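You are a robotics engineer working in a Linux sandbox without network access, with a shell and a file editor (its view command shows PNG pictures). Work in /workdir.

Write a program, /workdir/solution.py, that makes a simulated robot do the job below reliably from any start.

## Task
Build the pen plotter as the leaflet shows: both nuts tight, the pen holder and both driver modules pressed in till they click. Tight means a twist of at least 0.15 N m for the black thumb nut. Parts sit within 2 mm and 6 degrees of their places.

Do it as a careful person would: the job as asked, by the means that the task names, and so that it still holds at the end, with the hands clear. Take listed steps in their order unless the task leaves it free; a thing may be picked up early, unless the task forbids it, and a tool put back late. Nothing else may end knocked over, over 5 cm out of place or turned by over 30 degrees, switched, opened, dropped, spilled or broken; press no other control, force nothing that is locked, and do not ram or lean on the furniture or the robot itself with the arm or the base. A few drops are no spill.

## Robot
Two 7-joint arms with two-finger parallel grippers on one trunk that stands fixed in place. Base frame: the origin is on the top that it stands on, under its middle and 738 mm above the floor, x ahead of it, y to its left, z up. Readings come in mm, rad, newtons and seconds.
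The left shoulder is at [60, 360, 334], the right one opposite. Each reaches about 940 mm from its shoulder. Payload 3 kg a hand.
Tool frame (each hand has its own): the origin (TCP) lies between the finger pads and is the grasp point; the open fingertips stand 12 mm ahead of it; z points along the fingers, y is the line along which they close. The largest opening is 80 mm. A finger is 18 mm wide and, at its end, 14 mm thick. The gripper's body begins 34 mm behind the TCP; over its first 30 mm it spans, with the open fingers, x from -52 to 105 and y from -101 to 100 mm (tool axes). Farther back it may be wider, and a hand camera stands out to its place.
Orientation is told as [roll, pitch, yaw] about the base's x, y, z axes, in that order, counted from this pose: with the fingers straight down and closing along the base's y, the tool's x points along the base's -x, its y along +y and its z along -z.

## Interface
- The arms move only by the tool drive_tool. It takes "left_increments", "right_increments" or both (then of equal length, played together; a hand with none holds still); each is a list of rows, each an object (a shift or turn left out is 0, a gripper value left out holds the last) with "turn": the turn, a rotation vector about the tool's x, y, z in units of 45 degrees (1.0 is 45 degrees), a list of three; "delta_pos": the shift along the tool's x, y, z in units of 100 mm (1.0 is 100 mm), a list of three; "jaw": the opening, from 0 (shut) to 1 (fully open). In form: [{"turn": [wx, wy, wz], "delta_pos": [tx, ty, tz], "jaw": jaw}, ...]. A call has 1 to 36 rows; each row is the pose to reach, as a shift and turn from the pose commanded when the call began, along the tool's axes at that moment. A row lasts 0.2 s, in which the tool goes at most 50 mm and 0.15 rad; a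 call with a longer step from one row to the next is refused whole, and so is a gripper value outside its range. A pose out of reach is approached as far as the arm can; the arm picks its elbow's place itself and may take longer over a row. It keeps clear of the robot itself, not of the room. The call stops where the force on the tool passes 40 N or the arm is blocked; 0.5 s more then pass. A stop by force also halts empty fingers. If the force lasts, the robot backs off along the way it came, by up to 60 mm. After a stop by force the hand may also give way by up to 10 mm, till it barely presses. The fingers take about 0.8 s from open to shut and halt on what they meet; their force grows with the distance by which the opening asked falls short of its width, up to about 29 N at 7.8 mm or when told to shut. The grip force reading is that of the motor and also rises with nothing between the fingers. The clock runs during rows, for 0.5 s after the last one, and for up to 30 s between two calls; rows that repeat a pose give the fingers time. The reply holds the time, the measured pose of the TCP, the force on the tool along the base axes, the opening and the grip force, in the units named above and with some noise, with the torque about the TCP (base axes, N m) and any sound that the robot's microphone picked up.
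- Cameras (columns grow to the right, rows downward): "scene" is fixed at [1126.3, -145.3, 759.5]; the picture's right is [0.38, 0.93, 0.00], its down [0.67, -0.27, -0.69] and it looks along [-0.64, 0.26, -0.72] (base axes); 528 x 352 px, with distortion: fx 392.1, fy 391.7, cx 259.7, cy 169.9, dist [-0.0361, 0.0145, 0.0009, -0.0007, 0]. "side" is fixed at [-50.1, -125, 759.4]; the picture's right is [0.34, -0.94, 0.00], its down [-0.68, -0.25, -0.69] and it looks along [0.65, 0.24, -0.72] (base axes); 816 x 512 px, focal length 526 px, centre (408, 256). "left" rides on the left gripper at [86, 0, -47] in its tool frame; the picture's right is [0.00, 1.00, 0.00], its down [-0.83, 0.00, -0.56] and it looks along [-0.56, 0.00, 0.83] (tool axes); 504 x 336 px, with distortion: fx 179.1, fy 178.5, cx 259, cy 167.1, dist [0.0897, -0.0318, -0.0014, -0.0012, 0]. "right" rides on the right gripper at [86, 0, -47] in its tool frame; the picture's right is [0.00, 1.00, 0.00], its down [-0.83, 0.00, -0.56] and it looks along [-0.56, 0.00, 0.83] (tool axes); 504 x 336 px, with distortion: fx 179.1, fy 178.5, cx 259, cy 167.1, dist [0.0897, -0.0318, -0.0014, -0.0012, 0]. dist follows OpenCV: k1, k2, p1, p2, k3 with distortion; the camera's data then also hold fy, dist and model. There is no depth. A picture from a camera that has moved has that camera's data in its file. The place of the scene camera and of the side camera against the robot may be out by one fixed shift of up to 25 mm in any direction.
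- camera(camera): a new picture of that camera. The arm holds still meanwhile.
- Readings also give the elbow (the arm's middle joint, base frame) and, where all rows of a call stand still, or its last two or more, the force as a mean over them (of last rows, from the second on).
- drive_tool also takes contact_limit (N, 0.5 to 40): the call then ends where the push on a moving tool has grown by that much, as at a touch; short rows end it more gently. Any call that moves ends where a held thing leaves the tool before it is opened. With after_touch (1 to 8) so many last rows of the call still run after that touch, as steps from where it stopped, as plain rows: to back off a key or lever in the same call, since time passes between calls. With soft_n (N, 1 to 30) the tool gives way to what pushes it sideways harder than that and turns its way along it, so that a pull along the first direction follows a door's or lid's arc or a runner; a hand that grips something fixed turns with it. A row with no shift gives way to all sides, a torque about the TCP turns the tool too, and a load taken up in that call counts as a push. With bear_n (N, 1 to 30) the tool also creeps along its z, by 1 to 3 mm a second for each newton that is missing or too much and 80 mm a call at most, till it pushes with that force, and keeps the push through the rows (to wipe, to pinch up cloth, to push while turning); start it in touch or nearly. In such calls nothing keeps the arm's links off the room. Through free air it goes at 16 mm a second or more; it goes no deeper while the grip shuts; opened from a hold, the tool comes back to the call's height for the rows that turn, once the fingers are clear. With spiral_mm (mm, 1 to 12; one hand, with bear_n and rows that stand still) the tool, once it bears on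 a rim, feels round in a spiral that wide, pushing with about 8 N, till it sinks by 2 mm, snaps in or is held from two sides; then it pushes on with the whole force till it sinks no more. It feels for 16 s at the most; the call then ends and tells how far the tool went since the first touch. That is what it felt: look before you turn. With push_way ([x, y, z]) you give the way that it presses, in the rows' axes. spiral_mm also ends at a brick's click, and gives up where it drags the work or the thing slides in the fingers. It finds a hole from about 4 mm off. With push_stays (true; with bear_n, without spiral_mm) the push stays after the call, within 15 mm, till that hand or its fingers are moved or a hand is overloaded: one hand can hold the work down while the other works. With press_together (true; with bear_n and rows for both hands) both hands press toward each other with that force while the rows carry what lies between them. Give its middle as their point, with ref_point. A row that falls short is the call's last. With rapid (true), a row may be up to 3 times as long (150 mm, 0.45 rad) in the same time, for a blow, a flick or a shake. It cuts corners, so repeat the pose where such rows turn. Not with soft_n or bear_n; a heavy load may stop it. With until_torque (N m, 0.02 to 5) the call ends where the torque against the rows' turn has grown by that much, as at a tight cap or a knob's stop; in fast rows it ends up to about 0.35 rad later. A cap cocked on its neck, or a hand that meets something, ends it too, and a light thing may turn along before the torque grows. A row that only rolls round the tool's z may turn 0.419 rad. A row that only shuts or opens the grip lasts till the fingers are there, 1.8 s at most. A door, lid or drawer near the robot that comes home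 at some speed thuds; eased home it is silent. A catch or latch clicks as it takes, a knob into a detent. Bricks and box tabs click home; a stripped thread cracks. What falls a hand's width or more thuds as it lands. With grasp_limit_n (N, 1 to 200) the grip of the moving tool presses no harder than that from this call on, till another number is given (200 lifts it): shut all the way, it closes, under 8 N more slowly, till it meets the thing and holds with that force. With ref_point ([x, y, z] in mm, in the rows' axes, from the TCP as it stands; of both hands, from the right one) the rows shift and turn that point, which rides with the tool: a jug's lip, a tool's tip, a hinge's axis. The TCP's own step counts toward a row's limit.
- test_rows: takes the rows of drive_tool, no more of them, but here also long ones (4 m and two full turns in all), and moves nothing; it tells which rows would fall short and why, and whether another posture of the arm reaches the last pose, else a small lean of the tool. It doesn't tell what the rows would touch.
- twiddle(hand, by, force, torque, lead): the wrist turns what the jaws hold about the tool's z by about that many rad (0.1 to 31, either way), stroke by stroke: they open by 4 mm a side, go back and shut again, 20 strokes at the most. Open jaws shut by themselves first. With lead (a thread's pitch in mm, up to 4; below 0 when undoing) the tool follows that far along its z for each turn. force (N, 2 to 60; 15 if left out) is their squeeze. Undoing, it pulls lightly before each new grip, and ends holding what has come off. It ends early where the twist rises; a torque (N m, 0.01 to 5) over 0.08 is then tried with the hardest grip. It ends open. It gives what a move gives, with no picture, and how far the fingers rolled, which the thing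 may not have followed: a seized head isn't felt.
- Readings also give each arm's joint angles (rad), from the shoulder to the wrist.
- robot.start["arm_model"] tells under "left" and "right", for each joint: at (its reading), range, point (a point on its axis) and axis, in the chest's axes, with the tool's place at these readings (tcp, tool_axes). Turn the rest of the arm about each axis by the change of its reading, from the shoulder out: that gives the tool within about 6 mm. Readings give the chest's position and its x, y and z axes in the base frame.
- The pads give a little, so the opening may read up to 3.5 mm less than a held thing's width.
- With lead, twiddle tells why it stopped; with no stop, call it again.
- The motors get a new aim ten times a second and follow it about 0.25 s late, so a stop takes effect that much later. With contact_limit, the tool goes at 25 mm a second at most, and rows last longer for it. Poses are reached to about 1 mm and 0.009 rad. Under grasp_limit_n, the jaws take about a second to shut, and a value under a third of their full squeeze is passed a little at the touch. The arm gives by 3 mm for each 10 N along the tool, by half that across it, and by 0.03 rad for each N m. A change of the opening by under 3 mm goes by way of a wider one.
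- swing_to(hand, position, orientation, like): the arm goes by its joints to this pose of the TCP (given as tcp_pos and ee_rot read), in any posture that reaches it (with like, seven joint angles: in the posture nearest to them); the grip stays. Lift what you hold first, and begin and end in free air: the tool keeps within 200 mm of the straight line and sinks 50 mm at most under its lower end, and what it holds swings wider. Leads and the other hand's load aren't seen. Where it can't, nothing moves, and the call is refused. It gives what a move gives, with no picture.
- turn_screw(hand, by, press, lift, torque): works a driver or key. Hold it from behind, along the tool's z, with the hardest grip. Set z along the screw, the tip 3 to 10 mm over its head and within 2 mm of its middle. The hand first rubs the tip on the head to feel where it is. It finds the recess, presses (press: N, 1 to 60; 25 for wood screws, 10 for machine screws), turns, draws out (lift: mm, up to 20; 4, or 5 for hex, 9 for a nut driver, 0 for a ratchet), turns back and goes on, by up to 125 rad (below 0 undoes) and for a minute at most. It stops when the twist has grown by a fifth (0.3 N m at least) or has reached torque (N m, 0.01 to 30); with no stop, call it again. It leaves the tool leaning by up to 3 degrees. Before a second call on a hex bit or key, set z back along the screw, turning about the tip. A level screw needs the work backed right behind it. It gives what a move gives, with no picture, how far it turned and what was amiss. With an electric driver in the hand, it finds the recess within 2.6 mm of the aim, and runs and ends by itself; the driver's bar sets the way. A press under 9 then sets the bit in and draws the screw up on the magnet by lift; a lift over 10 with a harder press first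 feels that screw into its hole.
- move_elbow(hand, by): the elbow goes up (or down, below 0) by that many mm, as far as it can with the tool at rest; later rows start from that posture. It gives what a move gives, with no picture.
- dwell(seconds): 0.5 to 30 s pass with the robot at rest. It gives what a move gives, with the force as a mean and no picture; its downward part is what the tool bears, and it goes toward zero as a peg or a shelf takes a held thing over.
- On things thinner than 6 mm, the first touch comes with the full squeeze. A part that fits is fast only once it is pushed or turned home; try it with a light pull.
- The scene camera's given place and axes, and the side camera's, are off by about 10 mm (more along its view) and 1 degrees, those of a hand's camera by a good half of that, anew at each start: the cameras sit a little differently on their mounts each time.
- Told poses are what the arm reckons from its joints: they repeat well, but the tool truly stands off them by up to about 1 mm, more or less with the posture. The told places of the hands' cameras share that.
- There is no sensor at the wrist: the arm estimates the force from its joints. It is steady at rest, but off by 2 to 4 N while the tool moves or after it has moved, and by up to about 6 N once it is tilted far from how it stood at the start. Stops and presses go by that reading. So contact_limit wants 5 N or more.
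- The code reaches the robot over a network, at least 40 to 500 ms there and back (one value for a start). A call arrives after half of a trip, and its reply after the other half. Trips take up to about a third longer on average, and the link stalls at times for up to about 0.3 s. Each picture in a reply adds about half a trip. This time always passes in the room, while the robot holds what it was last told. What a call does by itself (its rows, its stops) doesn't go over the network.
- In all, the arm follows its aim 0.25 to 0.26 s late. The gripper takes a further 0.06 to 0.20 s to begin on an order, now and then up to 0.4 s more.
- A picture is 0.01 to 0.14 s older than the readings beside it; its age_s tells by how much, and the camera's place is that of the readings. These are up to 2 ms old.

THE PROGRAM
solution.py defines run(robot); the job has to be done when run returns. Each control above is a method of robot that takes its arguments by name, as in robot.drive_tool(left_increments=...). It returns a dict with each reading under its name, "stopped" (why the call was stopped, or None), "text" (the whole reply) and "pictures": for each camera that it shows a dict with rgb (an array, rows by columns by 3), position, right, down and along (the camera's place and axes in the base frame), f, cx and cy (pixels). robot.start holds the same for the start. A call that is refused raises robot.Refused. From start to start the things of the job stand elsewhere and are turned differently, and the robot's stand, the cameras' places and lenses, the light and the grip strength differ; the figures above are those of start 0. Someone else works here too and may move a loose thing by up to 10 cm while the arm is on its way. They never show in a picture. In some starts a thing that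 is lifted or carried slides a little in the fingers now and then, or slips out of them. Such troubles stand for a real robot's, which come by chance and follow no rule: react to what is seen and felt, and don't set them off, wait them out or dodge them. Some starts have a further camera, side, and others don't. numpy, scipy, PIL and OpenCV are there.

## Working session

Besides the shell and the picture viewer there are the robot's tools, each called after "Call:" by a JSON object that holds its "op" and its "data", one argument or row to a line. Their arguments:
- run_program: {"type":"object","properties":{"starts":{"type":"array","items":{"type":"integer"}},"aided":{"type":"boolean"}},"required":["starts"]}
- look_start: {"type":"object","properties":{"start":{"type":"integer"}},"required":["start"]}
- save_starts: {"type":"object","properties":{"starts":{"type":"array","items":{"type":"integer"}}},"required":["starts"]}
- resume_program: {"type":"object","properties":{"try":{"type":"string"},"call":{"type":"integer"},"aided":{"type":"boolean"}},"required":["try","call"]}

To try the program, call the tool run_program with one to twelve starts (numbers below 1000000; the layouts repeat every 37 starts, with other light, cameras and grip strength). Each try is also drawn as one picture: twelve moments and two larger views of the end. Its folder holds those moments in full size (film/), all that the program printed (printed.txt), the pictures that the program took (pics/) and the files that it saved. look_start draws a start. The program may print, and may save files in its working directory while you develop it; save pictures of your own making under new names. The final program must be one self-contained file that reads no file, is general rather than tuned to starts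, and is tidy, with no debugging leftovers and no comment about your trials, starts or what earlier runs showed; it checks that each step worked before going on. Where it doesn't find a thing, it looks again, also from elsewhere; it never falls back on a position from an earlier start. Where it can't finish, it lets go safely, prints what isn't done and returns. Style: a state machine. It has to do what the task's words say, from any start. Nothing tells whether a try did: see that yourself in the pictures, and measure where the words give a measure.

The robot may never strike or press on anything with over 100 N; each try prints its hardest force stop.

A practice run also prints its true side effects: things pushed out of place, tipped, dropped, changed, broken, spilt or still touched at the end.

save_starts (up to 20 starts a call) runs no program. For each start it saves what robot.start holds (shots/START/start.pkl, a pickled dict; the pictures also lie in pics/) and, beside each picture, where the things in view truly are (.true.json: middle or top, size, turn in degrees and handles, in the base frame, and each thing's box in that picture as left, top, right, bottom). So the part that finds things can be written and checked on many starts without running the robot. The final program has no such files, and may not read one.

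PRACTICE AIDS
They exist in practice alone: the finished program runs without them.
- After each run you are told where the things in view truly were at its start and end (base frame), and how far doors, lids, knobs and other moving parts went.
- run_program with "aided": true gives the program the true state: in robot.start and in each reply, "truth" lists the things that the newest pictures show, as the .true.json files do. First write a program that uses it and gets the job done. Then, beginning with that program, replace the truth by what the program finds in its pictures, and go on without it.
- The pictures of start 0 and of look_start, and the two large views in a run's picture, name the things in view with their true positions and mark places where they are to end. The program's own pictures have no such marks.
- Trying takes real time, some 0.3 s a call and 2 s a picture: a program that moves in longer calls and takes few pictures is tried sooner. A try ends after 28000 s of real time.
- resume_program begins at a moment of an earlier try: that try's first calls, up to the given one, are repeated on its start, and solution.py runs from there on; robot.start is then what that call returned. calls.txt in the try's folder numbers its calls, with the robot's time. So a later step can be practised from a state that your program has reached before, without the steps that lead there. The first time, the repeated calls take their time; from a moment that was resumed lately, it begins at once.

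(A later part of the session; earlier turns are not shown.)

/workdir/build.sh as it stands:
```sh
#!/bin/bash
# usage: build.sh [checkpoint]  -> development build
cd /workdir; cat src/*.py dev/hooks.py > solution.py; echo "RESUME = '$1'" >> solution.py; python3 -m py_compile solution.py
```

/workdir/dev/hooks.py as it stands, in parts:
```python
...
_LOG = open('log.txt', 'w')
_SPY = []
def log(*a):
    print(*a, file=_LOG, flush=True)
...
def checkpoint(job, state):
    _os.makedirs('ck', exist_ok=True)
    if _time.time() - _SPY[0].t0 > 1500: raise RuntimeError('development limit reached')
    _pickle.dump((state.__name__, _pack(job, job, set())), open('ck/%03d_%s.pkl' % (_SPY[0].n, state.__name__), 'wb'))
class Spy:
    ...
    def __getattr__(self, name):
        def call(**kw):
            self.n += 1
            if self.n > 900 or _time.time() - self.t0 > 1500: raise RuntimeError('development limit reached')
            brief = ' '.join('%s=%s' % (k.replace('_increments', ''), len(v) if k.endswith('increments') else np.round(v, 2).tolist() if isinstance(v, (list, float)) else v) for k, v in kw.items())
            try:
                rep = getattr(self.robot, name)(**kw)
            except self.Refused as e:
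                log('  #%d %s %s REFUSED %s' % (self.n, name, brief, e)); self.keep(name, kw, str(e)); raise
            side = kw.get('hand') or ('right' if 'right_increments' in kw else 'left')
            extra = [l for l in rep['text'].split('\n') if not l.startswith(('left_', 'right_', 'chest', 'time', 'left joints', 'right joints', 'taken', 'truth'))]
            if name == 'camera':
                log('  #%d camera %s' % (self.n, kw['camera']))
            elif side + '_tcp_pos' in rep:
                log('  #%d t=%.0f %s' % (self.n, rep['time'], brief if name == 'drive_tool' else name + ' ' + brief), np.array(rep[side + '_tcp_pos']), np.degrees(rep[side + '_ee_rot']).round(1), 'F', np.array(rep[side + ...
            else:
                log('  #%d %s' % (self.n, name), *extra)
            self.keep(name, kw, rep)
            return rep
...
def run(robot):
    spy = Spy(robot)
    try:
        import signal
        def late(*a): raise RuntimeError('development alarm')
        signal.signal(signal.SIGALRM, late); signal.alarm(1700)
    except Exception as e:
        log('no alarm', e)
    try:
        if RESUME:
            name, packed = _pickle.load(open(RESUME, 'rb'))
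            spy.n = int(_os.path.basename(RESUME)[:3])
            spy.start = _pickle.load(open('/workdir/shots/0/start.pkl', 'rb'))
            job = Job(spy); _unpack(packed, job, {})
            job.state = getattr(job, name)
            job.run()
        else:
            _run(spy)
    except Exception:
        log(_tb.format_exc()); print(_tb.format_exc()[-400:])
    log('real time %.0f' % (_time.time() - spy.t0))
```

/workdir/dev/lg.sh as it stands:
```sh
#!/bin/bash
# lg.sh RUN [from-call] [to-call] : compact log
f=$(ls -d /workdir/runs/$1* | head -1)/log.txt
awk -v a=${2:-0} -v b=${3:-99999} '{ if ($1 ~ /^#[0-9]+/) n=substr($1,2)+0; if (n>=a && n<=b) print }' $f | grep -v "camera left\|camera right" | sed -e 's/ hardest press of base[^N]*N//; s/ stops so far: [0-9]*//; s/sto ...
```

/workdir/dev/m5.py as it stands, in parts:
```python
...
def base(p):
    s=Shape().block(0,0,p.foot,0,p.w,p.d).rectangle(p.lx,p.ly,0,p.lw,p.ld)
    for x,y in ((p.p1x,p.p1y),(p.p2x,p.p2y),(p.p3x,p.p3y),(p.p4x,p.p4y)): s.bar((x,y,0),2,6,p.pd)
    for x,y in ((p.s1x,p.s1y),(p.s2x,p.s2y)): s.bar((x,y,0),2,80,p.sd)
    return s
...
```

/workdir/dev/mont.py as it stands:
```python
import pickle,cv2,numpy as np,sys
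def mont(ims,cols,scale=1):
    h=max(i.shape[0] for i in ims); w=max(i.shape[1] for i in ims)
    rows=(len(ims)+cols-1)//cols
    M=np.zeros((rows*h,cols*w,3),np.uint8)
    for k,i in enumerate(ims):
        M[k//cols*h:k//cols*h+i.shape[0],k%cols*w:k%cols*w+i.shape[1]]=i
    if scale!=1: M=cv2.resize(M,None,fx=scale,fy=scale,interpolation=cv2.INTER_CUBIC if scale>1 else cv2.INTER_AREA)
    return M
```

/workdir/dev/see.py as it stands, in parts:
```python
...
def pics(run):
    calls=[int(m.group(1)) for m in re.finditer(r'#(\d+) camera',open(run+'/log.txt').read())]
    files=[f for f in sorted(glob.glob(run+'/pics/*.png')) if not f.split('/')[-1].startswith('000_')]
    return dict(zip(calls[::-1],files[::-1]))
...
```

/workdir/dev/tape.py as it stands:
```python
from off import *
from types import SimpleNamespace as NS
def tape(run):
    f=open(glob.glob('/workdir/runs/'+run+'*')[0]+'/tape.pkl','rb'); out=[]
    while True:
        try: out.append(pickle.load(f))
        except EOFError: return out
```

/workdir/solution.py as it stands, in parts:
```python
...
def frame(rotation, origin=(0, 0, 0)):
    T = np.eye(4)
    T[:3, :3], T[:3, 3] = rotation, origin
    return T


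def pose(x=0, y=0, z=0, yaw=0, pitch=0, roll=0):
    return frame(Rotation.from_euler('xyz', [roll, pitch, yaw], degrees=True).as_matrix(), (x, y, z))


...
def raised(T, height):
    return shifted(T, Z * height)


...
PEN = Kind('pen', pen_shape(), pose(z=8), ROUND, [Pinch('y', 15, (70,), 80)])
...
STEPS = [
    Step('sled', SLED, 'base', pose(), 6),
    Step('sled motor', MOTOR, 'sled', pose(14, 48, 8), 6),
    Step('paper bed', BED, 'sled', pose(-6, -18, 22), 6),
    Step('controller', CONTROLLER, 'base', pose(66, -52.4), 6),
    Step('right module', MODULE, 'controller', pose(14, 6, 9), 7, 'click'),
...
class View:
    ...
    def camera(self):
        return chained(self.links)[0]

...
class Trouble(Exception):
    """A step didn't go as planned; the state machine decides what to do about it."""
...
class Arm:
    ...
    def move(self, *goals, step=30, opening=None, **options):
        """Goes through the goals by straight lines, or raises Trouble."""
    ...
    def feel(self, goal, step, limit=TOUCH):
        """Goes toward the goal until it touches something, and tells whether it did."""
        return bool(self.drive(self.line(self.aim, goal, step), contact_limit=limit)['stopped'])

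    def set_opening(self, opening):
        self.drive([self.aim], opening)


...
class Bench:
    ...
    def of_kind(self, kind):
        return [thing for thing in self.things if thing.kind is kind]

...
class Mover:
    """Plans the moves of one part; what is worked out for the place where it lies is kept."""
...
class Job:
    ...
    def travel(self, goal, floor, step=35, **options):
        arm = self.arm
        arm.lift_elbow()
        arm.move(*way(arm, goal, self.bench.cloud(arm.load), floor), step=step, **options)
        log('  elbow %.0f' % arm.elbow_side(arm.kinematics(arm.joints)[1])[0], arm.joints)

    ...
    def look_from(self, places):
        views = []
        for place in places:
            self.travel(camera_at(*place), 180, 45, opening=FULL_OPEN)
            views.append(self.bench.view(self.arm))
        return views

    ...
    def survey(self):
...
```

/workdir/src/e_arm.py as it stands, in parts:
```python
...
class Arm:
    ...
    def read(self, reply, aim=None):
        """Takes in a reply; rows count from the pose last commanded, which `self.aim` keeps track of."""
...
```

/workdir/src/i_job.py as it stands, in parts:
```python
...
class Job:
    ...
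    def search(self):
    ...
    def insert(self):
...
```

```bash
cd /workdir; dev/lg.sh 016_start8 | cut -c1-230 | grep -v "TRUE" | head -50; echo; dev/lg.sh 016_start10 | cut -c1-200 | grep -v TRUE | head -50
```

```text
 #1 t=3 right=11 [449.9 -479.6 330.1] [0.1 0. 0.1] F [2.1 0.9 0.7] gap 80.0
 #2 t=5 left=8 [599.5 150.2 380.] [0. 0.1 0.] F [1.1 0.3 1.] gap 80.0
== bed
 #3 t=10 left=17 [365.2 14.4 15.2] [-0.3 0. 8.9] F [1.4 -1.6 1.8] gap 67.8
 elbow 28 [0.57 0.47 0.2 2.46 -0.4 0.23 1.29]
 #4 t=11 left=1 [365.2 14.4 15.3] [-0.3 0. 8.9] F [1.4 -1.7 1.] gap 57.3
 #5 t=13 left=6 [365.3 14.2 55.7] [0.1 0.2 8.9] F [-0.6 0.2 -0.1] gap 57.3
 #6 t=15 left=4 [364.9 13.4 131.1] [0.1 0.2 8.9] F [0.7 -0.6 -1.1] gap 57.3
 #7 t=17 left=8 [479.8 60.2 130.5] [0.1 0. 9.2] F [-0.1 -1.1 -1.3] gap 57.3
 elbow 22 [0.3 0.26 0.31 2.34 -0.15 0.56 0.89]
 #8 t=20 left=10 [365. 13.4 57.5] [0.1 0. 9.2] F [0.6 -1.1 0.2] gap 57.3
 elbow 30 [0.51 0.35 0.29 2.5 -0.31 0.32 1.24]
 #9 t=23 left=12 cl=8 [365.7 13.7 15.4] [0.1 0. 9.2] F [-2. -0.7 0.4] gap 57.3 TOUCH 12
 #10 t=24 left=1 [365.7 13.7 15.3] [0.1 0. 9.2] F [-1.5 -0.7 0.4] gap 68.5
 #11 t=25 left=3 [365. 14.1 55.3] [-0.1 -0.1 9.1] F [-1.4 -1.9 -1.3] gap 68.5
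== motor
 #12 t=31 left=26 [294.4 75.3 21.5] [0.2 0.1 -112.] F [-0.2 0.2 -0.2] gap 28.5
 elbow 14 [0.62 0.34 0.13 2.74 -0.58 0.08 -0.63]
 #13 t=32 left=1 [294.4 75.4 21.5] [0.2 0.1 -112.] F [-0.1 0.7 -0.8] gap 17.0
 #14 t=34 left=6 [294.6 74.8 61.] [0.2 0.1 -112.] F [-0.2 -2.2 -0.6] gap 17.0
 #15 t=36 left=5 [294.7 74.8 136.6] [-0.1 0. -112.] F [0.8 -0.2 -0.5] gap 17.0
 #16 t=39 left=11 [480.2 60.2 136.1] [0. 0. -112.] F [0.9 -0.6 -0.6] gap 17.0
 elbow 28 [0.21 0.25 0.4 2.34 -0.18 0.58 -1.21]
 #17 t=42 left=13 [294.8 74.1 63.1] [-0.1 0. -112.] F [0.3 0.9 1.3] gap 17.0
 elbow 25 [0.36 0.18 0.43 2.79 -0.38 0.2 -0.8]
 #18 t=45 left=12 cl=8 [295.1 74.5 21.6] [0. 0. -112.] F [-1.3 -2.2 2.2] gap 17.0 TOUCH 12
 #19 t=47 left=1 [295.1 74.5 21.5] [0. 0. -112.] F [-0.8 -2.1 0.6] gap 28.2
 #20 t=48 left=3 [295. 74.5 61.3] [0. 0. -112.] F [0.2 -1.6 -0.7] gap 28.2
== controller
 #21 t=54 left=26 [670.1 15.8 15.] [-0.1 0.1 17.1] F [-0.3 -0.1 0.4] gap 51.8
 elbow 17 [0.41 0.92 0.12 1.52 -0.14 0.71 0.89]
 #22 t=56 left=1 [670.2 15.8 15.2] [-0.1 0. 17.1] F [0. -0.1 -0.2] gap 41.0
 #23 t=58 left=6 [670.9 15.9 55.1] [-0.1 0.1 17.1] F [0. -1.6 -1.] gap 41.0
 #24 t=59 left=5 [671.6 16.1 130.1] [-0.1 0.1 17.1] F [0.2 -1.7 -1.8] gap 41.0
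 #25 t=62 left=11 [480.6 60.5 130.4] [-0.1 0. 17.1] F [1. -1.1 0.1] gap 41.0
 elbow 15 [0.4 0.25 0.21 2.34 -0.1 0.56 0.99]
 #26 t=66 left=13 [671.7 15. 63.] [0. 0.1 16.6] F [-0.6 -1. -0.5] gap 0.0 stopped in row 13 (left hand): the held thing left the tool; the commanded pose is now the measured one
 #27 t=67 left=3 [670.4 17.3 106.1] [-0.1 -0.1 17.1] F [1.5 0.2 -0.6] gap 0.0
TROUBLE the left arm met something: stopped in row 13 (left hand): the held thing left the tool; the commanded pose is now the measured one
 #28 t=68 left=1 [671.1 16.5 105.9] [-0.1 0. 17.1] F [0. -1.7 -1.3] gap 51.5
== spacer
 #29 t=80 left=16 [291.5 170.9 64.1] [-0.1 26.4 -15.] F [1.5 -0.3 0.2] gap 29.4
 elbow 17 [0.24 0.14 0.37 2.74 0.16 0.71 0.21]
 #30 t=81 left=1 [291.5 170.7 64.2] [-0.1 26.4 -15.1] F [1.6 -0.3 -0.7] gap 18.9
 #31 t=83 left=5 [291.4 170.4 103.3] [-0.1 26.2 -15.] F [0.6 0.1 -1.2] gap 18.9
 #32 t=84 left=4 [291. 170.6 178.8] [-0.1 26. -15.] F [-0.5 -0.2 -0.4] gap 18.9
 #33 t=88 left=12 [479.6 59.8 178.5] [-0.2 25.9 -15.] F [0.2 -0.2 -0.1] gap 18.9
 elbow 30 [0.25 0.36 0.35 1.98 0.03 1.25 0.33]
 #34 t=91 left=14 [291.5 170.6 104.6] [0.1 25.9 -14.9] F [-0.4 0.3 0.8] gap 18.9
 elbow -1 [0.24 -0.01 0.39 2.75 0.21 0.84 0.18]

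 #1 t=3 right=11 [449.4 -480. 329.8] [0. -0.1 0.1] F [-0.4 -0.6 -0.3] gap 79.9
 #2 t=5 left=7 [599.6 149.7 379.7] [0. 0. -0.1] F [-1.5 1.1 2.2] gap 79.9
== bed
 #3 t=10 left=18 [339.5 6.7 15.5] [-0.1 0. 1.] F [0.7 1.4 1.5] gap 68.0
 elbow 32 [0.58 0.46 0.23 2.49 -0.47 0.22 1.27]
 #4 t=12 left=1 [339.6 6.5 15.4] [-0.2 0. 1.] F [1. 1.3 1.5] gap 57.5
 #5 t=14 left=6 [339.6 5.4 55.3] [-0.2 0. 1.] F [-0.6 0.5 1.3] gap 57.5
 #6 t=16 left=5 [339.9 6.2 130.4] [-0.1 0. 1.] F [2.3 -1. 0.2] gap 57.5
 #7 t=19 left=10 [480.2 59.5 130.4] [0.2 0. 1.] F [1. -1.7 1.] gap 57.5
 elbow 26 [0.25 0.26 0.36 2.34 -0.18 0.56 0.77]
 #8 t=22 left=12 [339.7 5.8 57.3] [0.2 0. 1.] F [-1. -0.9 0.3] gap 57.5
 elbow 34 [0.5 0.34 0.34 2.53 -0.37 0.32 1.19]
 #9 t=26 left=12 cl=8 [340.2 5.5 15.6] [0.2 0. 1.] F [-1.5 -0.3 4.1] gap 57.5 TOUCH 12
 #10 t=27 left=1 [340.1 5.6 15.5] [0.2 0. 1.] F [-1.4 0. 3.2] gap 68.6
 #11 t=28 left=3 [339.9 6.2 55.] [0.2 0. 1.] F [-2. -0.6 3.1] gap 68.6
== motor
 #12 t=34 left=24 [363.3 117.2 22.4] [0.1 7. -100.9] F [2.1 1.3 0.6] gap 28.6
 elbow 30 [0.3 0.36 0.27 2.62 -0.8 0.29 -0.43]
 #13 t=36 left=1 [363.2 117.2 22.3] [0.1 7. -101.] F [1.4 1.2 0.7] gap 17.0
 #14 t=38 left=6 [362.9 117.3 62.3] [0.1 7. -101.] F [1.2 0.3 2.7] gap 17.0
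 #15 t=39 left=5 [363.1 117.6 137.9] [0.1 7. -100.9] F [-1.1 -0.9 1.7] gap 17.0
 #16 t=42 left=9 [480.3 60.1 136.8] [0.1 7. -101.] F [0.3 1.6 1.] gap 17.0
 elbow 35 [0.16 0.28 0.47 2.29 -0.38 0.68 -0.84]
 #17 t=45 left=11 [363.1 117.1 64.6] [-0.1 6.9 -101.] F [0.1 -1.1 2.1] gap 17.0
 elbow 32 [0.13 0.22 0.48 2.68 -0.61 0.38 -0.59]
 #18 t=48 left=12 cl=8 [363.3 117. 22.1] [-0.1 6.9 -101.] F [0.7 0.3 1.4] gap 17.0 TOUCH 12
 #19 t=50 left=1 [363.3 117. 22.] [-0.1 6.9 -101.] F [1.2 0.3 0.8] gap 28.1
 #20 t=51 left=3 [363.1 117.1 62.3] [-0.1 6.9 -101.] F [0.1 -0.4 0.6] gap 28.1
== controller
 #21 t=57 left=25 [698.7 -18. 15.4] [-0.1 -0.1 18.2] F [-0.1 -1. 2.9] gap 52.1
 elbow 17 [0.43 1.05 0.14 1.26 -0.17 0.83 0.93]
 #22 t=59 left=1 [698.8 -18. 15.6] [-0.1 -0.1 18.2] F [0.3 -1.3 2.1] gap 41.0
 #23 t=61 left=5 [698.5 -18.2 55.2] [-0.1 -0.1 18.2] F [-0.3 0.6 1.3] gap 41.0
 #24 t=62 left=5 [699.1 -17.6 131.] [0.2 0.2 17.8] F [1.9 2.2 -1.1] gap 41.0
 #25 t=66 left=13 [480.5 61.2 130.5] [0. 0. 17.8] F [-0.3 0. 2.] gap 41.0
 elbow 18 [0.36 0.25 0.25 2.34 -0.12 0.56 1.01]
 #26 t=70 left=15 [698.9 -18.4 57.8] [0. 0. 17.8] F [0. 1.9 -0.9] gap 41.0
 elbow 19 [0.42 0.97 0.16 1.3 -0.17 0.89 0.93]
 #27 t=73 left=12 cl=8 [699.6 -18. 15.7] [0. 0. 17.8] F [0.3 1.8 0.1] gap 41.0 TOUCH 12
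 #28 t=74 left=1 [699.6 -18. 15.7] [0. 0. 17.8] F [0.8 1.4 -0.2] gap 52.1
 #29 t=76 left=3 [699.2 -17.9 55.] [0. 0. 17.8] F [0.2 1.5 1.1] gap 52.1
== spacer
 #30 t=89 left=20 [267.4 168.8 63.] [-0.2 26.2 -29.8] F [0.5 1.4 2.2] gap 30.0
 #31 t=90 left=2 [269.1 170.8 63.1] [-0.1 25.6 -30.3] F [1.1 0.6 2.7] gap 30.0
 elbow 17 [0.24 0.12 0.44 2.79 0.03 0.69 0.13]
 #32 t=92 left=1 [269.1 170.7 63.1] [-0.1 25.6 -30.3] F [0.9 0.1 2.7] gap 18.9
 #33 t=93 left=5 [268.1 170.5 102.5] [0.3 26. -30.] F [0.2 0.8 0.2] gap 18.9
 #34 t=95 left=5 [268.7 170.6 177.7] [0.4 26.1 -30.] F [-0.1 0.6 1.2] gap 18.9
 #35 t=99 left=13 [480.6 61.1 178.] [-0.2 26.1 -29.7] F [-0.8 -0.2 1.6] gap 18.9
 elbow 38 [0.21 0.39 0.43 1.95 -0.1 1.29 0.18]
```

```bash
cd /workdir; dev/lg.sh 016_start10 39 46 | cut -c1-200; python3 - <<'E'
import sys; sys.path.insert(0,'dev')
from tape import *
T=tape('016_start10')
for n in (43,44):
    print(T[n][2]['text'][-300:])
    print([t for t in T[n][2].get('truth') if 'gantry' in t['name']])
T=tape('016_start8')
print([t for t in T[27][2].get('truth') if 'contr' in t['name']])
E
ls runs/016_start8/pics runs/016_start10/pics runs/016_start8/film
```

```text
 #39 t=108 left=3 [268.9 170.6 102.7] [0.3 25.9 -30.] F [0.7 -0.2 2.5] gap 30.0
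== gantry
 #40 t=112 left=16 [510.1 29.6 15.4] [-0.1 0.2 7.2] F [0.3 2.3 1.6] gap 45.9
 elbow 32 [0.4 0.62 0.21 2.13 -0.29 0.41 0.96]
 #41 t=114 left=1 [510. 29.6 15.5] [-0.2 0.2 7.2] F [-0.7 0.5 1.] gap 35.4
 TRUE plotter gantry [507.0, 29.0, 12.0] 7.0 0 [2.0, 22.0]
 #42 t=116 left=6 [510. 27.9 55.8] [0.3 -0.1 7.2] F [1. 0. 0.] gap 35.4
 TRUE plotter gantry [508.0, 28.0, 52.0] 7.0 1 [42.0, 63.0]
 #43 t=118 left=4 [510.2 28.4 130.7] [0.3 -0.1 7.2] F [-1.3 0.1 0.5] gap 0.0
 TRUE plotter gantry [512.0, 22.0, 20.0] 4.0 90 [2.0, 38.0]
 #44 t=119 left=5 [510.1 28.3 130.4] [0.3 -0.1 7.2] F [-0.7 0.4 0.6] gap 0.0 stopped in row 1 (left hand): the held thing left the tool; the commanded pose is now the measured one
 #45 t=120 left=1 [510.1 28.3 130.5] [0.3 -0.1 7.2] F [-0.7 0.3 0.7] gap 0.0
TROUBLE the left arm met something: stopped in row 1 (left hand): the held thing left the tool; the commanded pose is now the measured one
 #46 t=121 left=1 [510.1 28.3 130.4] [0.3 -0.1 7.2] F [-0.8 0. 1.2] gap 45.9
== module
 79.9
right_grasp_force: 0.0
right_joint angles: [0.061, -0.449, -0.335, 2.512, -0.166, 1.061, -0.162]
right_elbow: [-5.3, -391.1, 653.2]
left joints allow a turn about the tool's z of: [5.061, -1.92]
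chest position: [-0.2, -0.0, 333.9]
chest axes: [[1.0, 0.0, 0.0], [0.0, 1.0, 0.0], [0.0, 0.0, 1.0]]
[{'name': 'plotter gantry', 'centre': [512.0, 22.0, 20.0], 'size': [202.0, 36.0, 20.0], 'yaw': 4.0, 'tilt': 90, 'foot_top_z': [2.0, 38.0]}]
right_elbow: [-5.3, -391.1, 653.2]
left joints allow a turn about the tool's z of: [5.061, -1.92]
chest position: [-0.2, -0.0, 333.9]
chest axes: [[1.0, 0.0, 0.0], [0.0, 1.0, 0.0], [0.0, 0.0, 1.0]]
stopped in row 1 (left hand): the held thing left the tool; the commanded pose is now the measured one
[{'name': 'plotter gantry', 'centre': [512.0, 22.0, 20.0], 'size': [202.0, 36.0, 20.0], 'yaw': 4.0, 'tilt': 90, 'foot_top_z': [2.0, 38.0]}]
[{'name': 'controller board', 'centre': [616.0, 13.0, 18.0], 'size': [58.0, 42.0, 16.0], 'yaw': -153.0, 'tilt': 159, 'foot_top_z': [0.0, 36.0]}]
runs/016_start10/pics:
000_left.json
000_left.png
000_right.json
000_right.png
000_scene.json
000_scene.png
000_side.json
000_side.png

runs/016_start8/film:
00_0s.png
01_11s.png
02_23s.png
03_39s.png
04_54s.png
05_66s.png
06_88s.png
07_100s.png
08_113s.png
09_127s.png
10_141s.png
11_159s.png

runs/016_start8/pics:
000_left.json
000_left.png
000_right.json
000_right.png
000_scene.json
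000_scene.png
000_side.json
000_side.png
```

```bash
cd /workdir; sed -i 's/> 1500/> LIMIT/g; s/signal.alarm(1700)/signal.alarm(LIMIT + 200)/; s/self.n > 900/self.n > 1200/' dev/hooks.py; sed -i 's/^_SPY = \[\]/_SPY = []\nLIMIT = 2600/' dev/hooks.py
cat > dev/sliptest2.py <<'E'
NAMES={'plotter base':'base','bed sled':'sled','paper bed':'bed','plotter gantry':'gantry','sled motor':'motor','spacer tube':'spacer','controller board':'controller','plotter pen':'pen','black thumb nut':'nut','driver module':'module','pen holder':'holder','pen plotter leaflet':'leaflet'}
LIMIT=1100
def _run(robot):
    J=Job(robot); B=J.bench; A=J.left
    J.survey(); checkpoint(J,J.choose)
    seats={}
    for s in STEPS: seats[s.name]=(seats[s.parent] if s.parent!='base' else B.base.T)@s.seat
    gone=set()
    for rnd in range(3):
      for step in STEPS:
        kind=step.kind
        parts=[t for t in B.of_kind(kind) if t.T is not None and t not in gone]
        if not parts or kind in (PEN,) or step.name in('left module',): continue
        part=parts[(rnd+('right' in step.name or 'gantry' in step.name))%len(parts)]
        plan=Mover(B,part,[A],{}).plan(part.T)
        if not plan or plan.cost>30: continue
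        log('== ',kind.name); w=plan.pinch.width
        try:
            g=part.T@pose(yaw=plan.source_turn)@plan.grip; hang=g[2,3]-part.T[2,3]; h=120+hang
            J.travel(g,130,opening=min(80,w+10)); A.set_opening(0); gap=A.gap
            if abs(gap-w)>4: raise Trouble('miss')
            A.load=part; top=raised(g,h-g[2,3]); far=frame(g[:3,:3],(*seats[step.name][:2,3],h))
            A.move(raised(g,12),top,far,top,raised(g,12),step=25)
            if abs(A.gap-gap)>2: raise Trouble('gap')
            A.feel(raised(g,-4),4,8); log('NOTE down at %.1f'%(A.tool[2,3]-g[2,3])); A.load=None; A.set_opening(min(80,w+10)); A.move(raised(A.aim,40))
        except Trouble as e:
            log('TROUBLE',e); gone.add(part); dropped=A.load and A.gap<2; A.load=None; A.set_opening(min(80,w+10))
            if dropped:
                rep=robot.camera(camera='scene'); T=[t for t in rep['truth'] if NAMES.get(t['name'])==kind.name]
                log('NOTE dropped',kind.name,T)
                if T:
                    t=max(T,key=lambda t:t['tilt']); x,y=np.clip(t['centre'][:2],(380,20),(700,200))
                    try: J.look_from([(x-40,y,250,0,0),(x,y+40,250,-90,0)])
                    except Trouble as e: log('TROUBLE',e)
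E
./build.sh; cat dev/sliptest2.py >> solution.py; python3 -m py_compile solution.py
```

```text
(no output)
```

Call:
{"op": "run_program", "data": {
  "starts": [8,10,5],
  "aided": true
}}

```text
start 8: the program ran to its end; ended at 700 s after 236 calls; force stops 1, the hardest at 40 N; side effects: none; picture: runs/017_start8/film.png
truly, at the start (base frame, mm): plotter base middle [551.0, 176.0, 51.0], turned 4.0 degrees; bed sled middle [383.0, 180.0, 16.0], turned -5.0 degrees; paper bed middle [365.0, 14.0, 7.0], turned 9.0 degrees; plotter gantry middle [517.0, -17.0, 12.0], turned 11.0 degrees; sled motor middle [286.0, 53.0, 11.0], turned -22.0 degrees; spacer tube middle [295.0, 270.0, 34.0], turned 29.0 degrees; sled motor middle [216.0, 92.0, 11.0], turned -31.0 degrees; spacer tube middle [289.0, 171.0, 34.0], turned -33.0 degrees; controller board middle [671.0, 16.0, 10.0], turned 17.0 degrees; plotter pen middle [766.0, 176.0, 56.0], turned 1.0 degrees; black thumb nut middle [758.0, 0.0, 10.0], turned 28.0 degrees; black thumb nut middle [824.0, 56.0, 10.0], turned -11.0 degrees; driver module middle [715.0, 84.0, 22.0], turned 1.0 degrees; driver module middle [763.0, 84.0, 22.0], turned 1.0 degrees; pen holder middle [714.0, 178.0, 20.0], turned 1.0 degrees; pen plotter leaflet middle [551.0, 416.0, 135.0], turned -6.0 degrees
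truly, at the end (base frame, mm): plotter base middle [551.0, 176.0, 51.0], turned 4.0 degrees; bed sled middle [383.0, 180.0, 16.0], turned -5.0 degrees; paper bed middle [364.0, 14.0, 7.0], turned 9.0 degrees; plotter gantry middle [516.0, -8.0, 12.0], turned 14.0 degrees; sled motor middle [286.0, 55.0, 11.0], turned -22.0 degrees; spacer tube middle [296.0, 270.0, 34.0], turned 30.0 degrees; sled motor middle [215.0, 93.0, 11.0], turned -31.0 degrees; spacer tube middle [290.0, 171.0, 34.0], turned -30.0 degrees; controller board middle [685.0, -64.0, 10.0], turned 3.0 degrees; plotter pen middle [767.0, 176.0, 56.0], turned 0.0 degrees; black thumb nut middle [762.0, -2.0, 10.0], turned 8.0 degrees; black thumb nut middle [825.0, 56.0, 10.0], turned -5.0 degrees; driver module middle [715.0, 84.0, 22.0], turned -1.0 degrees; driver module middle [763.0, 84.0, 22.0], turned -1.0 degrees; pen holder middle [715.0, 177.0, 20.0], turned 0.0 degrees; plotter parts rack middle [739.0, 146.0, 22.0], turned 0.0 degrees

start 10: the program ran to its end; ended at 562 s after 183 calls; force stops 3, the hardest at 40 N; side effects: none; picture: runs/017_start10/film.png
truly, at the start (base frame, mm): plotter base middle [534.0, 183.0, 51.0], turned -7.0 degrees; bed sled middle [331.0, 226.0, 16.0], turned 1.0 degrees; paper bed middle [340.0, 6.0, 7.0], turned 1.0 degrees; plotter gantry middle [508.0, 28.0, 12.0], turned 7.0 degrees; sled motor middle [359.0, 95.0, 11.0], turned -11.0 degrees; spacer tube middle [266.0, 172.0, 34.0], turned -3.0 degrees; sled motor middle [208.0, 57.0, 11.0], turned -25.0 degrees; spacer tube middle [272.0, 235.0, 34.0], turned 32.0 degrees; controller board middle [699.0, -18.0, 10.0], turned 18.0 degrees; plotter pen middle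 [796.0, 192.0, 56.0], turned -10.0 degrees; black thumb nut middle [858.0, 98.0, 10.0], turned -31.0 degrees; black thumb nut middle [795.0, 22.0, 10.0], turned -2.0 degrees; driver module middle [728.0, 111.0, 22.0], turned -10.0 degrees; driver module middle [775.0, 102.0, 22.0], turned -10.0 degrees; pen holder middle [745.0, 203.0, 20.0], turned -10.0 degrees; pen plotter leaflet middle [629.0, 403.0, 135.0], turned -2.0 degrees
truly, at the end (base frame, mm): plotter base middle [534.0, 183.0, 51.0], turned -7.0 degrees; bed sled middle [331.0, 226.0, 16.0], turned 1.0 degrees; paper bed middle [395.0, 81.0, 7.0], turned 29.0 degrees; plotter gantry middle [510.0, 23.0, 18.0], turned 12.0 degrees; sled motor middle [359.0, 96.0, 12.0], turned -10.0 degrees; spacer tube middle [394.0, 215.0, 12.0], turned 41.0 degrees; sled motor middle [207.0, 57.0, 11.0], turned -25.0 degrees; spacer tube middle [274.0, 233.0, 34.0], turned 32.0 degrees; controller board middle [699.0, -19.0, 10.0], turned 18.0 degrees; plotter pen middle [796.0, 192.0, 56.0], turned -10.0 degrees; black thumb nut middle [853.0, 104.0, 14.0], turned -16.0 degrees; black thumb nut middle [795.0, 22.0, 10.0], turned -2.0 degrees; driver module middle [728.0, 110.0, 22.0], turned -10.0 degrees; driver module middle [776.0, 102.0, 22.0], turned -11.0 degrees; pen holder middle [745.0, 203.0, 20.0], turned -10.0 degrees

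start 5: the program ran to its end; ended at 564 s after 198 calls; force stops 1, the hardest at 40 N; side effects: none; picture: runs/017_start5/film.png
truly, at the start (base frame, mm): plotter base middle [544.0, 216.0, 51.0], turned 4.0 degrees; bed sled middle [377.0, 258.0, 16.0], turned 11.0 degrees; paper bed middle [344.0, 54.0, 7.0], turned -1.0 degrees; plotter gantry middle [503.0, 43.0, 12.0], turned 8.0 degrees; sled motor middle [308.0, 194.0, 11.0], turned 1.0 degrees; spacer tube middle [371.0, 153.0, 34.0], turned -21.0 degrees; sled motor middle [207.0, 100.0, 11.0], turned 24.0 degrees; spacer tube middle [207.0, 213.0, 34.0], turned 21.0 degrees; controller board middle [704.0, 43.0, 10.0], turned 10.0 degrees; plotter pen middle [762.0, 258.0, 56.0], turned 1.0 degrees; black thumb nut middle [840.0, 193.0, 10.0], turned -23.0 degrees; black thumb nut middle [802.0, -15.0, 10.0], turned -23.0 degrees; driver module middle [711.0, 165.0, 22.0], turned 1.0 degrees; driver module middle [759.0, 166.0, 22.0], turned 1.0 degrees; pen holder middle [710.0, 259.0, 20.0], turned 1.0 degrees; pen plotter leaflet middle [426.0, 476.0, 135.0], turned 8.0 degrees
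truly, at the end (base frame, mm): plotter base middle [544.0, 216.0, 51.0], turned 4.0 degrees; bed sled middle [377.0, 258.0, 16.0], turned 11.0 degrees; paper bed middle [344.0, 53.0, 7.0], turned -1.0 degrees; plotter gantry middle [505.0, 39.0, 12.0], turned 8.0 degrees; sled motor middle [264.0, 123.0, 11.0], turned 5.0 degrees; spacer tube middle [370.0, 153.0, 34.0], turned -22.0 degrees; sled motor middle [147.0, 100.0, 34.0], turned -116.0 degrees; spacer tube middle [211.0, 212.0, 34.0], turned 26.0 degrees; controller board middle [703.0, 42.0, 10.0], turned 10.0 degrees; plotter pen middle [762.0, 258.0, 56.0], turned 1.0 degrees; black thumb nut middle [842.0, 192.0, 10.0], turned -25.0 degrees; black thumb nut middle [802.0, -15.0, 10.0], turned -23.0 degrees; driver module middle [605.0, 167.0, 29.0], turned 3.0 degrees; driver module middle [759.0, 166.0, 22.0], turned 2.0 degrees; pen holder middle [585.0, 209.0, 26.0], turned 1.0 degrees; plotter parts rack middle [734.0, 227.0, 22.0], turned 1.0 degrees
```

```bash
cd /workdir; for s in 8 10 5; do echo "### $s"; grep "^== \|NOTE\|TROUBLE\|real time\|stock" runs/017_start$s/log.txt | sed -e "s/'name': //; s/'size': \[[^]]*\], //g" | cut -c1-260 | tr '\n' '|' | sed -e 's/|== /\n/g; s/NOTE down at//g' | awk '{ if (length($0)<28) printf "%s; ", $0; else print "\n" $0 }'; echo; done
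```

```text
### 8

stock 0.9347635177518504 [ 1.63 -0.74  1.63  0.   -0.   -0.  ] []
 sled| 0.3;  motor| -0.1;  bed| 0.4; 
 controller|TROUBLE the left arm met something: stopped in row 17 (left hand): the force on the tool passed its limit at 40 N (the readings are from after the stop); the commanded pose is now the measured one
 module| 0.8;  spacer| 0.3;  spacer| -0.1;  gantry| -0.4;  nut| -0.4;  nut| -0.2;  motor| 2.3;  holder| 1.3;  sled| 5.3;  motor| 0.2;  bed| -0.2;  module|TROUBLE miss;  spacer| -1.2;  spacer| 0.2; 
 gantry|TROUBLE the left arm met something: stopped in row 10 (left hand): the held thing left the tool; the commanded pose is now the measured one|NOTE dropped gantry [{'plotter gantry', 'centre': [516.0, -8.0, 12.0], 'yaw': 14.0, 'tilt': 180, 'foot_top_z': [2.0, 22.0]}]
 nut| 0.2;  nut| 0.0;  motor| 1.4;  holder| 0.4;  sled| 0.4;  motor| -0.1;  bed| -0.2;  module| 1.3;  spacer| 0.9;  spacer| 3.0;  nut| -0.8;  nut| -0.2;  motor| 0.3;  holder| 0.8|real time 608|; 
### 10

stock 0.9375946283983938 [ 6.03 -6.49  0.18 -0.01 -0.    0.01] []

 sled|TROUBLE the left arm met something: stopped in row 9 (left hand): the held thing left the tool; the commanded pose is now the measured one|NOTE dropped sled [{'bed sled', 'centre': [331.0, 226.0, 16.0], 'yaw': 1.0, 'tilt': 0, 'foot_top_z': [2.0, 30.0]}]
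 motor| -0.1; 
 bed|TROUBLE the left arm met something: stopped in row 14 (left hand): the held thing left the tool; the commanded pose is now the measured one|NOTE dropped bed [{'paper bed', 'centre': [399.0, 57.0, 12.0], 'yaw': 1.0, 'tilt': 10, 'foot_top_z': [2.0, 22.0]}]
 controller| 1.3;  module| -0.4;  spacer| -0.3;  spacer| -0.4; 
 gantry|TROUBLE the left arm met something: stopped in row 11 (left hand): the held thing left the tool; the commanded pose is now the measured one|NOTE dropped gantry [{'plotter gantry', 'centre': [510.0, 23.0, 18.0], 'yaw': 12.0, 'tilt': 116, 'foot_top_z': [-2.0, 39.0]}]

 nut|TROUBLE the left hand did not arrive

 nut|TROUBLE the left arm met something: stopped in row 12 (left hand): the force on the tool passed its limit at 40 N (the readings are from after the stop); the commanded pose is now the measured one
 motor| -0.6;  holder| 1.3;  motor| -0.8;  controller| -0.4;  module| 0.2;  spacer| -0.8;  spacer| -0.4;  motor| 1.8; 
 holder|TROUBLE the left arm met something: stopped in row 22 (left hand): the force on the tool passed its limit at 40 N (the readings are from after the stop); the commanded pose is now the measured one
 motor| 1.5; 
 controller|TROUBLE the left arm met something: stopped in row 25 (left hand): the force on the tool passed its limit at 40 N (the readings are from after the stop); the commanded pose is now the measured one

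 module|TROUBLE the left arm met something: stopped in row 8 (left hand): the held thing left the tool; the commanded pose is now the measured one|NOTE dropped module [{'driver module', 'centre': [728.0, 110.0, 22.0], 'yaw': -10.0, 'tilt': 0, 'foot_top_z': [11.0, 32.0]}, {'name': 'driver module', 'centre': [776.0, 102.0, 22.0], 'yaw': -11.0, 'tilt': 0, 'foot_top_z': [11.0, 32.0]}]
 spacer| -1.2; 
 spacer|TROUBLE the left arm met something: stopped in row 18 (left hand): the held thing left the tool; the commanded pose is now the measured one|NOTE dropped spacer [{'spacer tube', 'centre': [394.0, 215.0, 12.0], 'yaw': 41.0, 'tilt': 90, 'foot_top_z': [-1.0, 25.0]}, {'name': 'spacer tube', 'centre': [274.0, 233.0, 34.0], 'yaw': 32.0, 'tilt': 0, 'foot_top_z': [2.0, 66.0]}]
 motor| 1.0|real time 490|; 
### 5

stock 0.9131562401760452 [ 1.88 -3.76  4.06 -0.   -0.01  0.01] []
 motor|TROUBLE miss;  bed| 0.2;  controller| 2.0;  module|TROUBLE miss;  spacer| -0.3;  spacer| 0.1; 
 gantry|TROUBLE the left arm met something: stopped in row 7 (left hand): the held thing left the tool; the commanded pose is now the measured one|NOTE dropped gantry [{'plotter gantry', 'centre': [505.0, 39.0, 12.0], 'yaw': 8.0, 'tilt': 0, 'foot_top_z': [2.0, 22.0]}]
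 nut| -0.7;  nut| 0.4;  motor| -0.4;  holder| -0.1; 
 motor|TROUBLE the left arm met something: stopped in row 8 (left hand): the held thing left the tool; the commanded pose is now the measured one|NOTE dropped motor [{'sled motor', 'centre': [264.0, 123.0, 11.0], 'yaw': 5.0, 'tilt': 0, 'foot_top_z': [2.0, 20.0]}, {'name': 'sled motor', 'centre': [147.0, 100.0, 34.0], 'yaw': -116.0, 'tilt': 90, 'foot_top_z': [0.0, 68.0]}]
 bed| 5.1;  controller| 1.0; 
 module|TROUBLE the left arm met something: stopped in row 12 (left hand): the held thing left the tool; the commanded pose is now the measured one|NOTE dropped module [{'driver module', 'centre': [605.0, 167.0, 29.0], 'yaw': 3.0, 'tilt': 0, 'foot_top_z': [18.0, 39.0]}, {'name': 'driver module', 'centre': [759.0, 166.0, 22.0], 'yaw': 2.0, 'tilt': 0, 'foot_top_z': [11.0, 32.0]}]
 spacer| 0.5;  spacer| -0.9; 
 nut|TROUBLE the left arm met something: stopped in row 25 (left hand): the force on the tool passed its limit at 40 N (the readings are from after the stop); the commanded pose is now the measured one
 nut| -0.7; 
 holder|TROUBLE the left arm met something: stopped in row 22 (left hand): the held thing left the tool; the commanded pose is now the measured one|NOTE dropped holder [{'pen holder', 'centre': [585.0, 209.0, 26.0], 'yaw': 1.0, 'tilt': 11, 'foot_top_z': [8.0, 43.0]}]
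 bed| -0.7;  controller| -1.0; 
 spacer|TROUBLE the left arm met something: stopped in row 7 (left hand): the held thing left the tool; the commanded pose is now the measured one|NOTE dropped spacer [{'spacer tube', 'centre': [370.0, 152.0, 34.0], 'yaw': -22.0, 'tilt': 0, 'foot_top_z': [2.0, 66.0]}, {'name': 'spacer tube', 'centre': [211.0, 212.0, 34.0], 'yaw': 26.0, 'tilt': 0, 'foot_top_z': [2.0, 66.0]}]
 spacer| -0.5;  nut| 0.3;  nut| -0.2|real time 492|; 
```

```bash
cd /workdir; for s in 8 10 5; do grep -n -A12 "NOTE dropped" runs/017_start$s/log.txt | grep "NOTE dropped\|camera left" | cut -c1-60 | tr '\n' ' '; echo; done; cd dev; python3 - <<'E'
from see import *
ims=[]
for s in (8,10,5):
    run='/workdir/runs/017_start%d'%s; P=pics(run); L=open(run+'/log.txt').read().split('NOTE dropped')[1:]
    for l in L:
        n=int(re.search(r'#(\d+) camera left',l).group(1)); k=l.split()[0]
        if (s,k) in ((10,'sled'),(10,'module'),(5,'gantry'),(5,'spacer')): continue
        im=cv2.imread(P[n]); im=(255*(im/255)**0.7).astype(np.uint8)[::-1,::-1].copy(); cv2.putText(im,'%d %s %d'%(s,k,n),(4,16),0,0.6,(0,255,255),2); ims.append(im)
cv2.imwrite('../v/see.png',mont(ims,3))
E
```

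```text
277:NOTE dropped gantry [{'name': 'plotter gantry', 'centre' 281-  #140 camera left 284-  #142 camera left 
69:NOTE dropped sled [{'name': 'bed sled', 'centre': [331.0, 72-  #26 camera left 75-  #28 camera left 97:NOTE dropped bed [{'name': 'paper bed', 'centre': [399.0, 100-  #42 camera left 103-  #44 camera left 169:NOTE dropped gantry [{'name': 'plotter gantry', 'centre' 172-  #77 camera left 175-  #79 camera left 331:NOTE dropped module [{'name': 'driver module', 'centre': 334-  #157 camera left 337-  #159 camera left 362:NOTE dropped spacer [{'name': 'spacer tube', 'centre': [ 365-  #174 camera left 368-  #176 camera left 
129:NOTE dropped gantry [{'name': 'plotter gantry', 'centre' 133-  #59 camera left 136-  #61 camera left 203:NOTE dropped motor [{'name': 'sled motor', 'centre': [26 206-  #100 camera left 209-  #102 camera left 243:NOTE dropped module [{'name': 'driver module', 'centre': 246-  #122 camera left 249-  #124 camera left 303:NOTE dropped holder [{'name': 'pen holder', 'centre': [5 306-  #155 camera left 309-  #157 camera left 342:NOTE dropped spacer [{'name': 'spacer tube', 'centre': [ 345-  #177 camera left 348-  #179 camera left 
```

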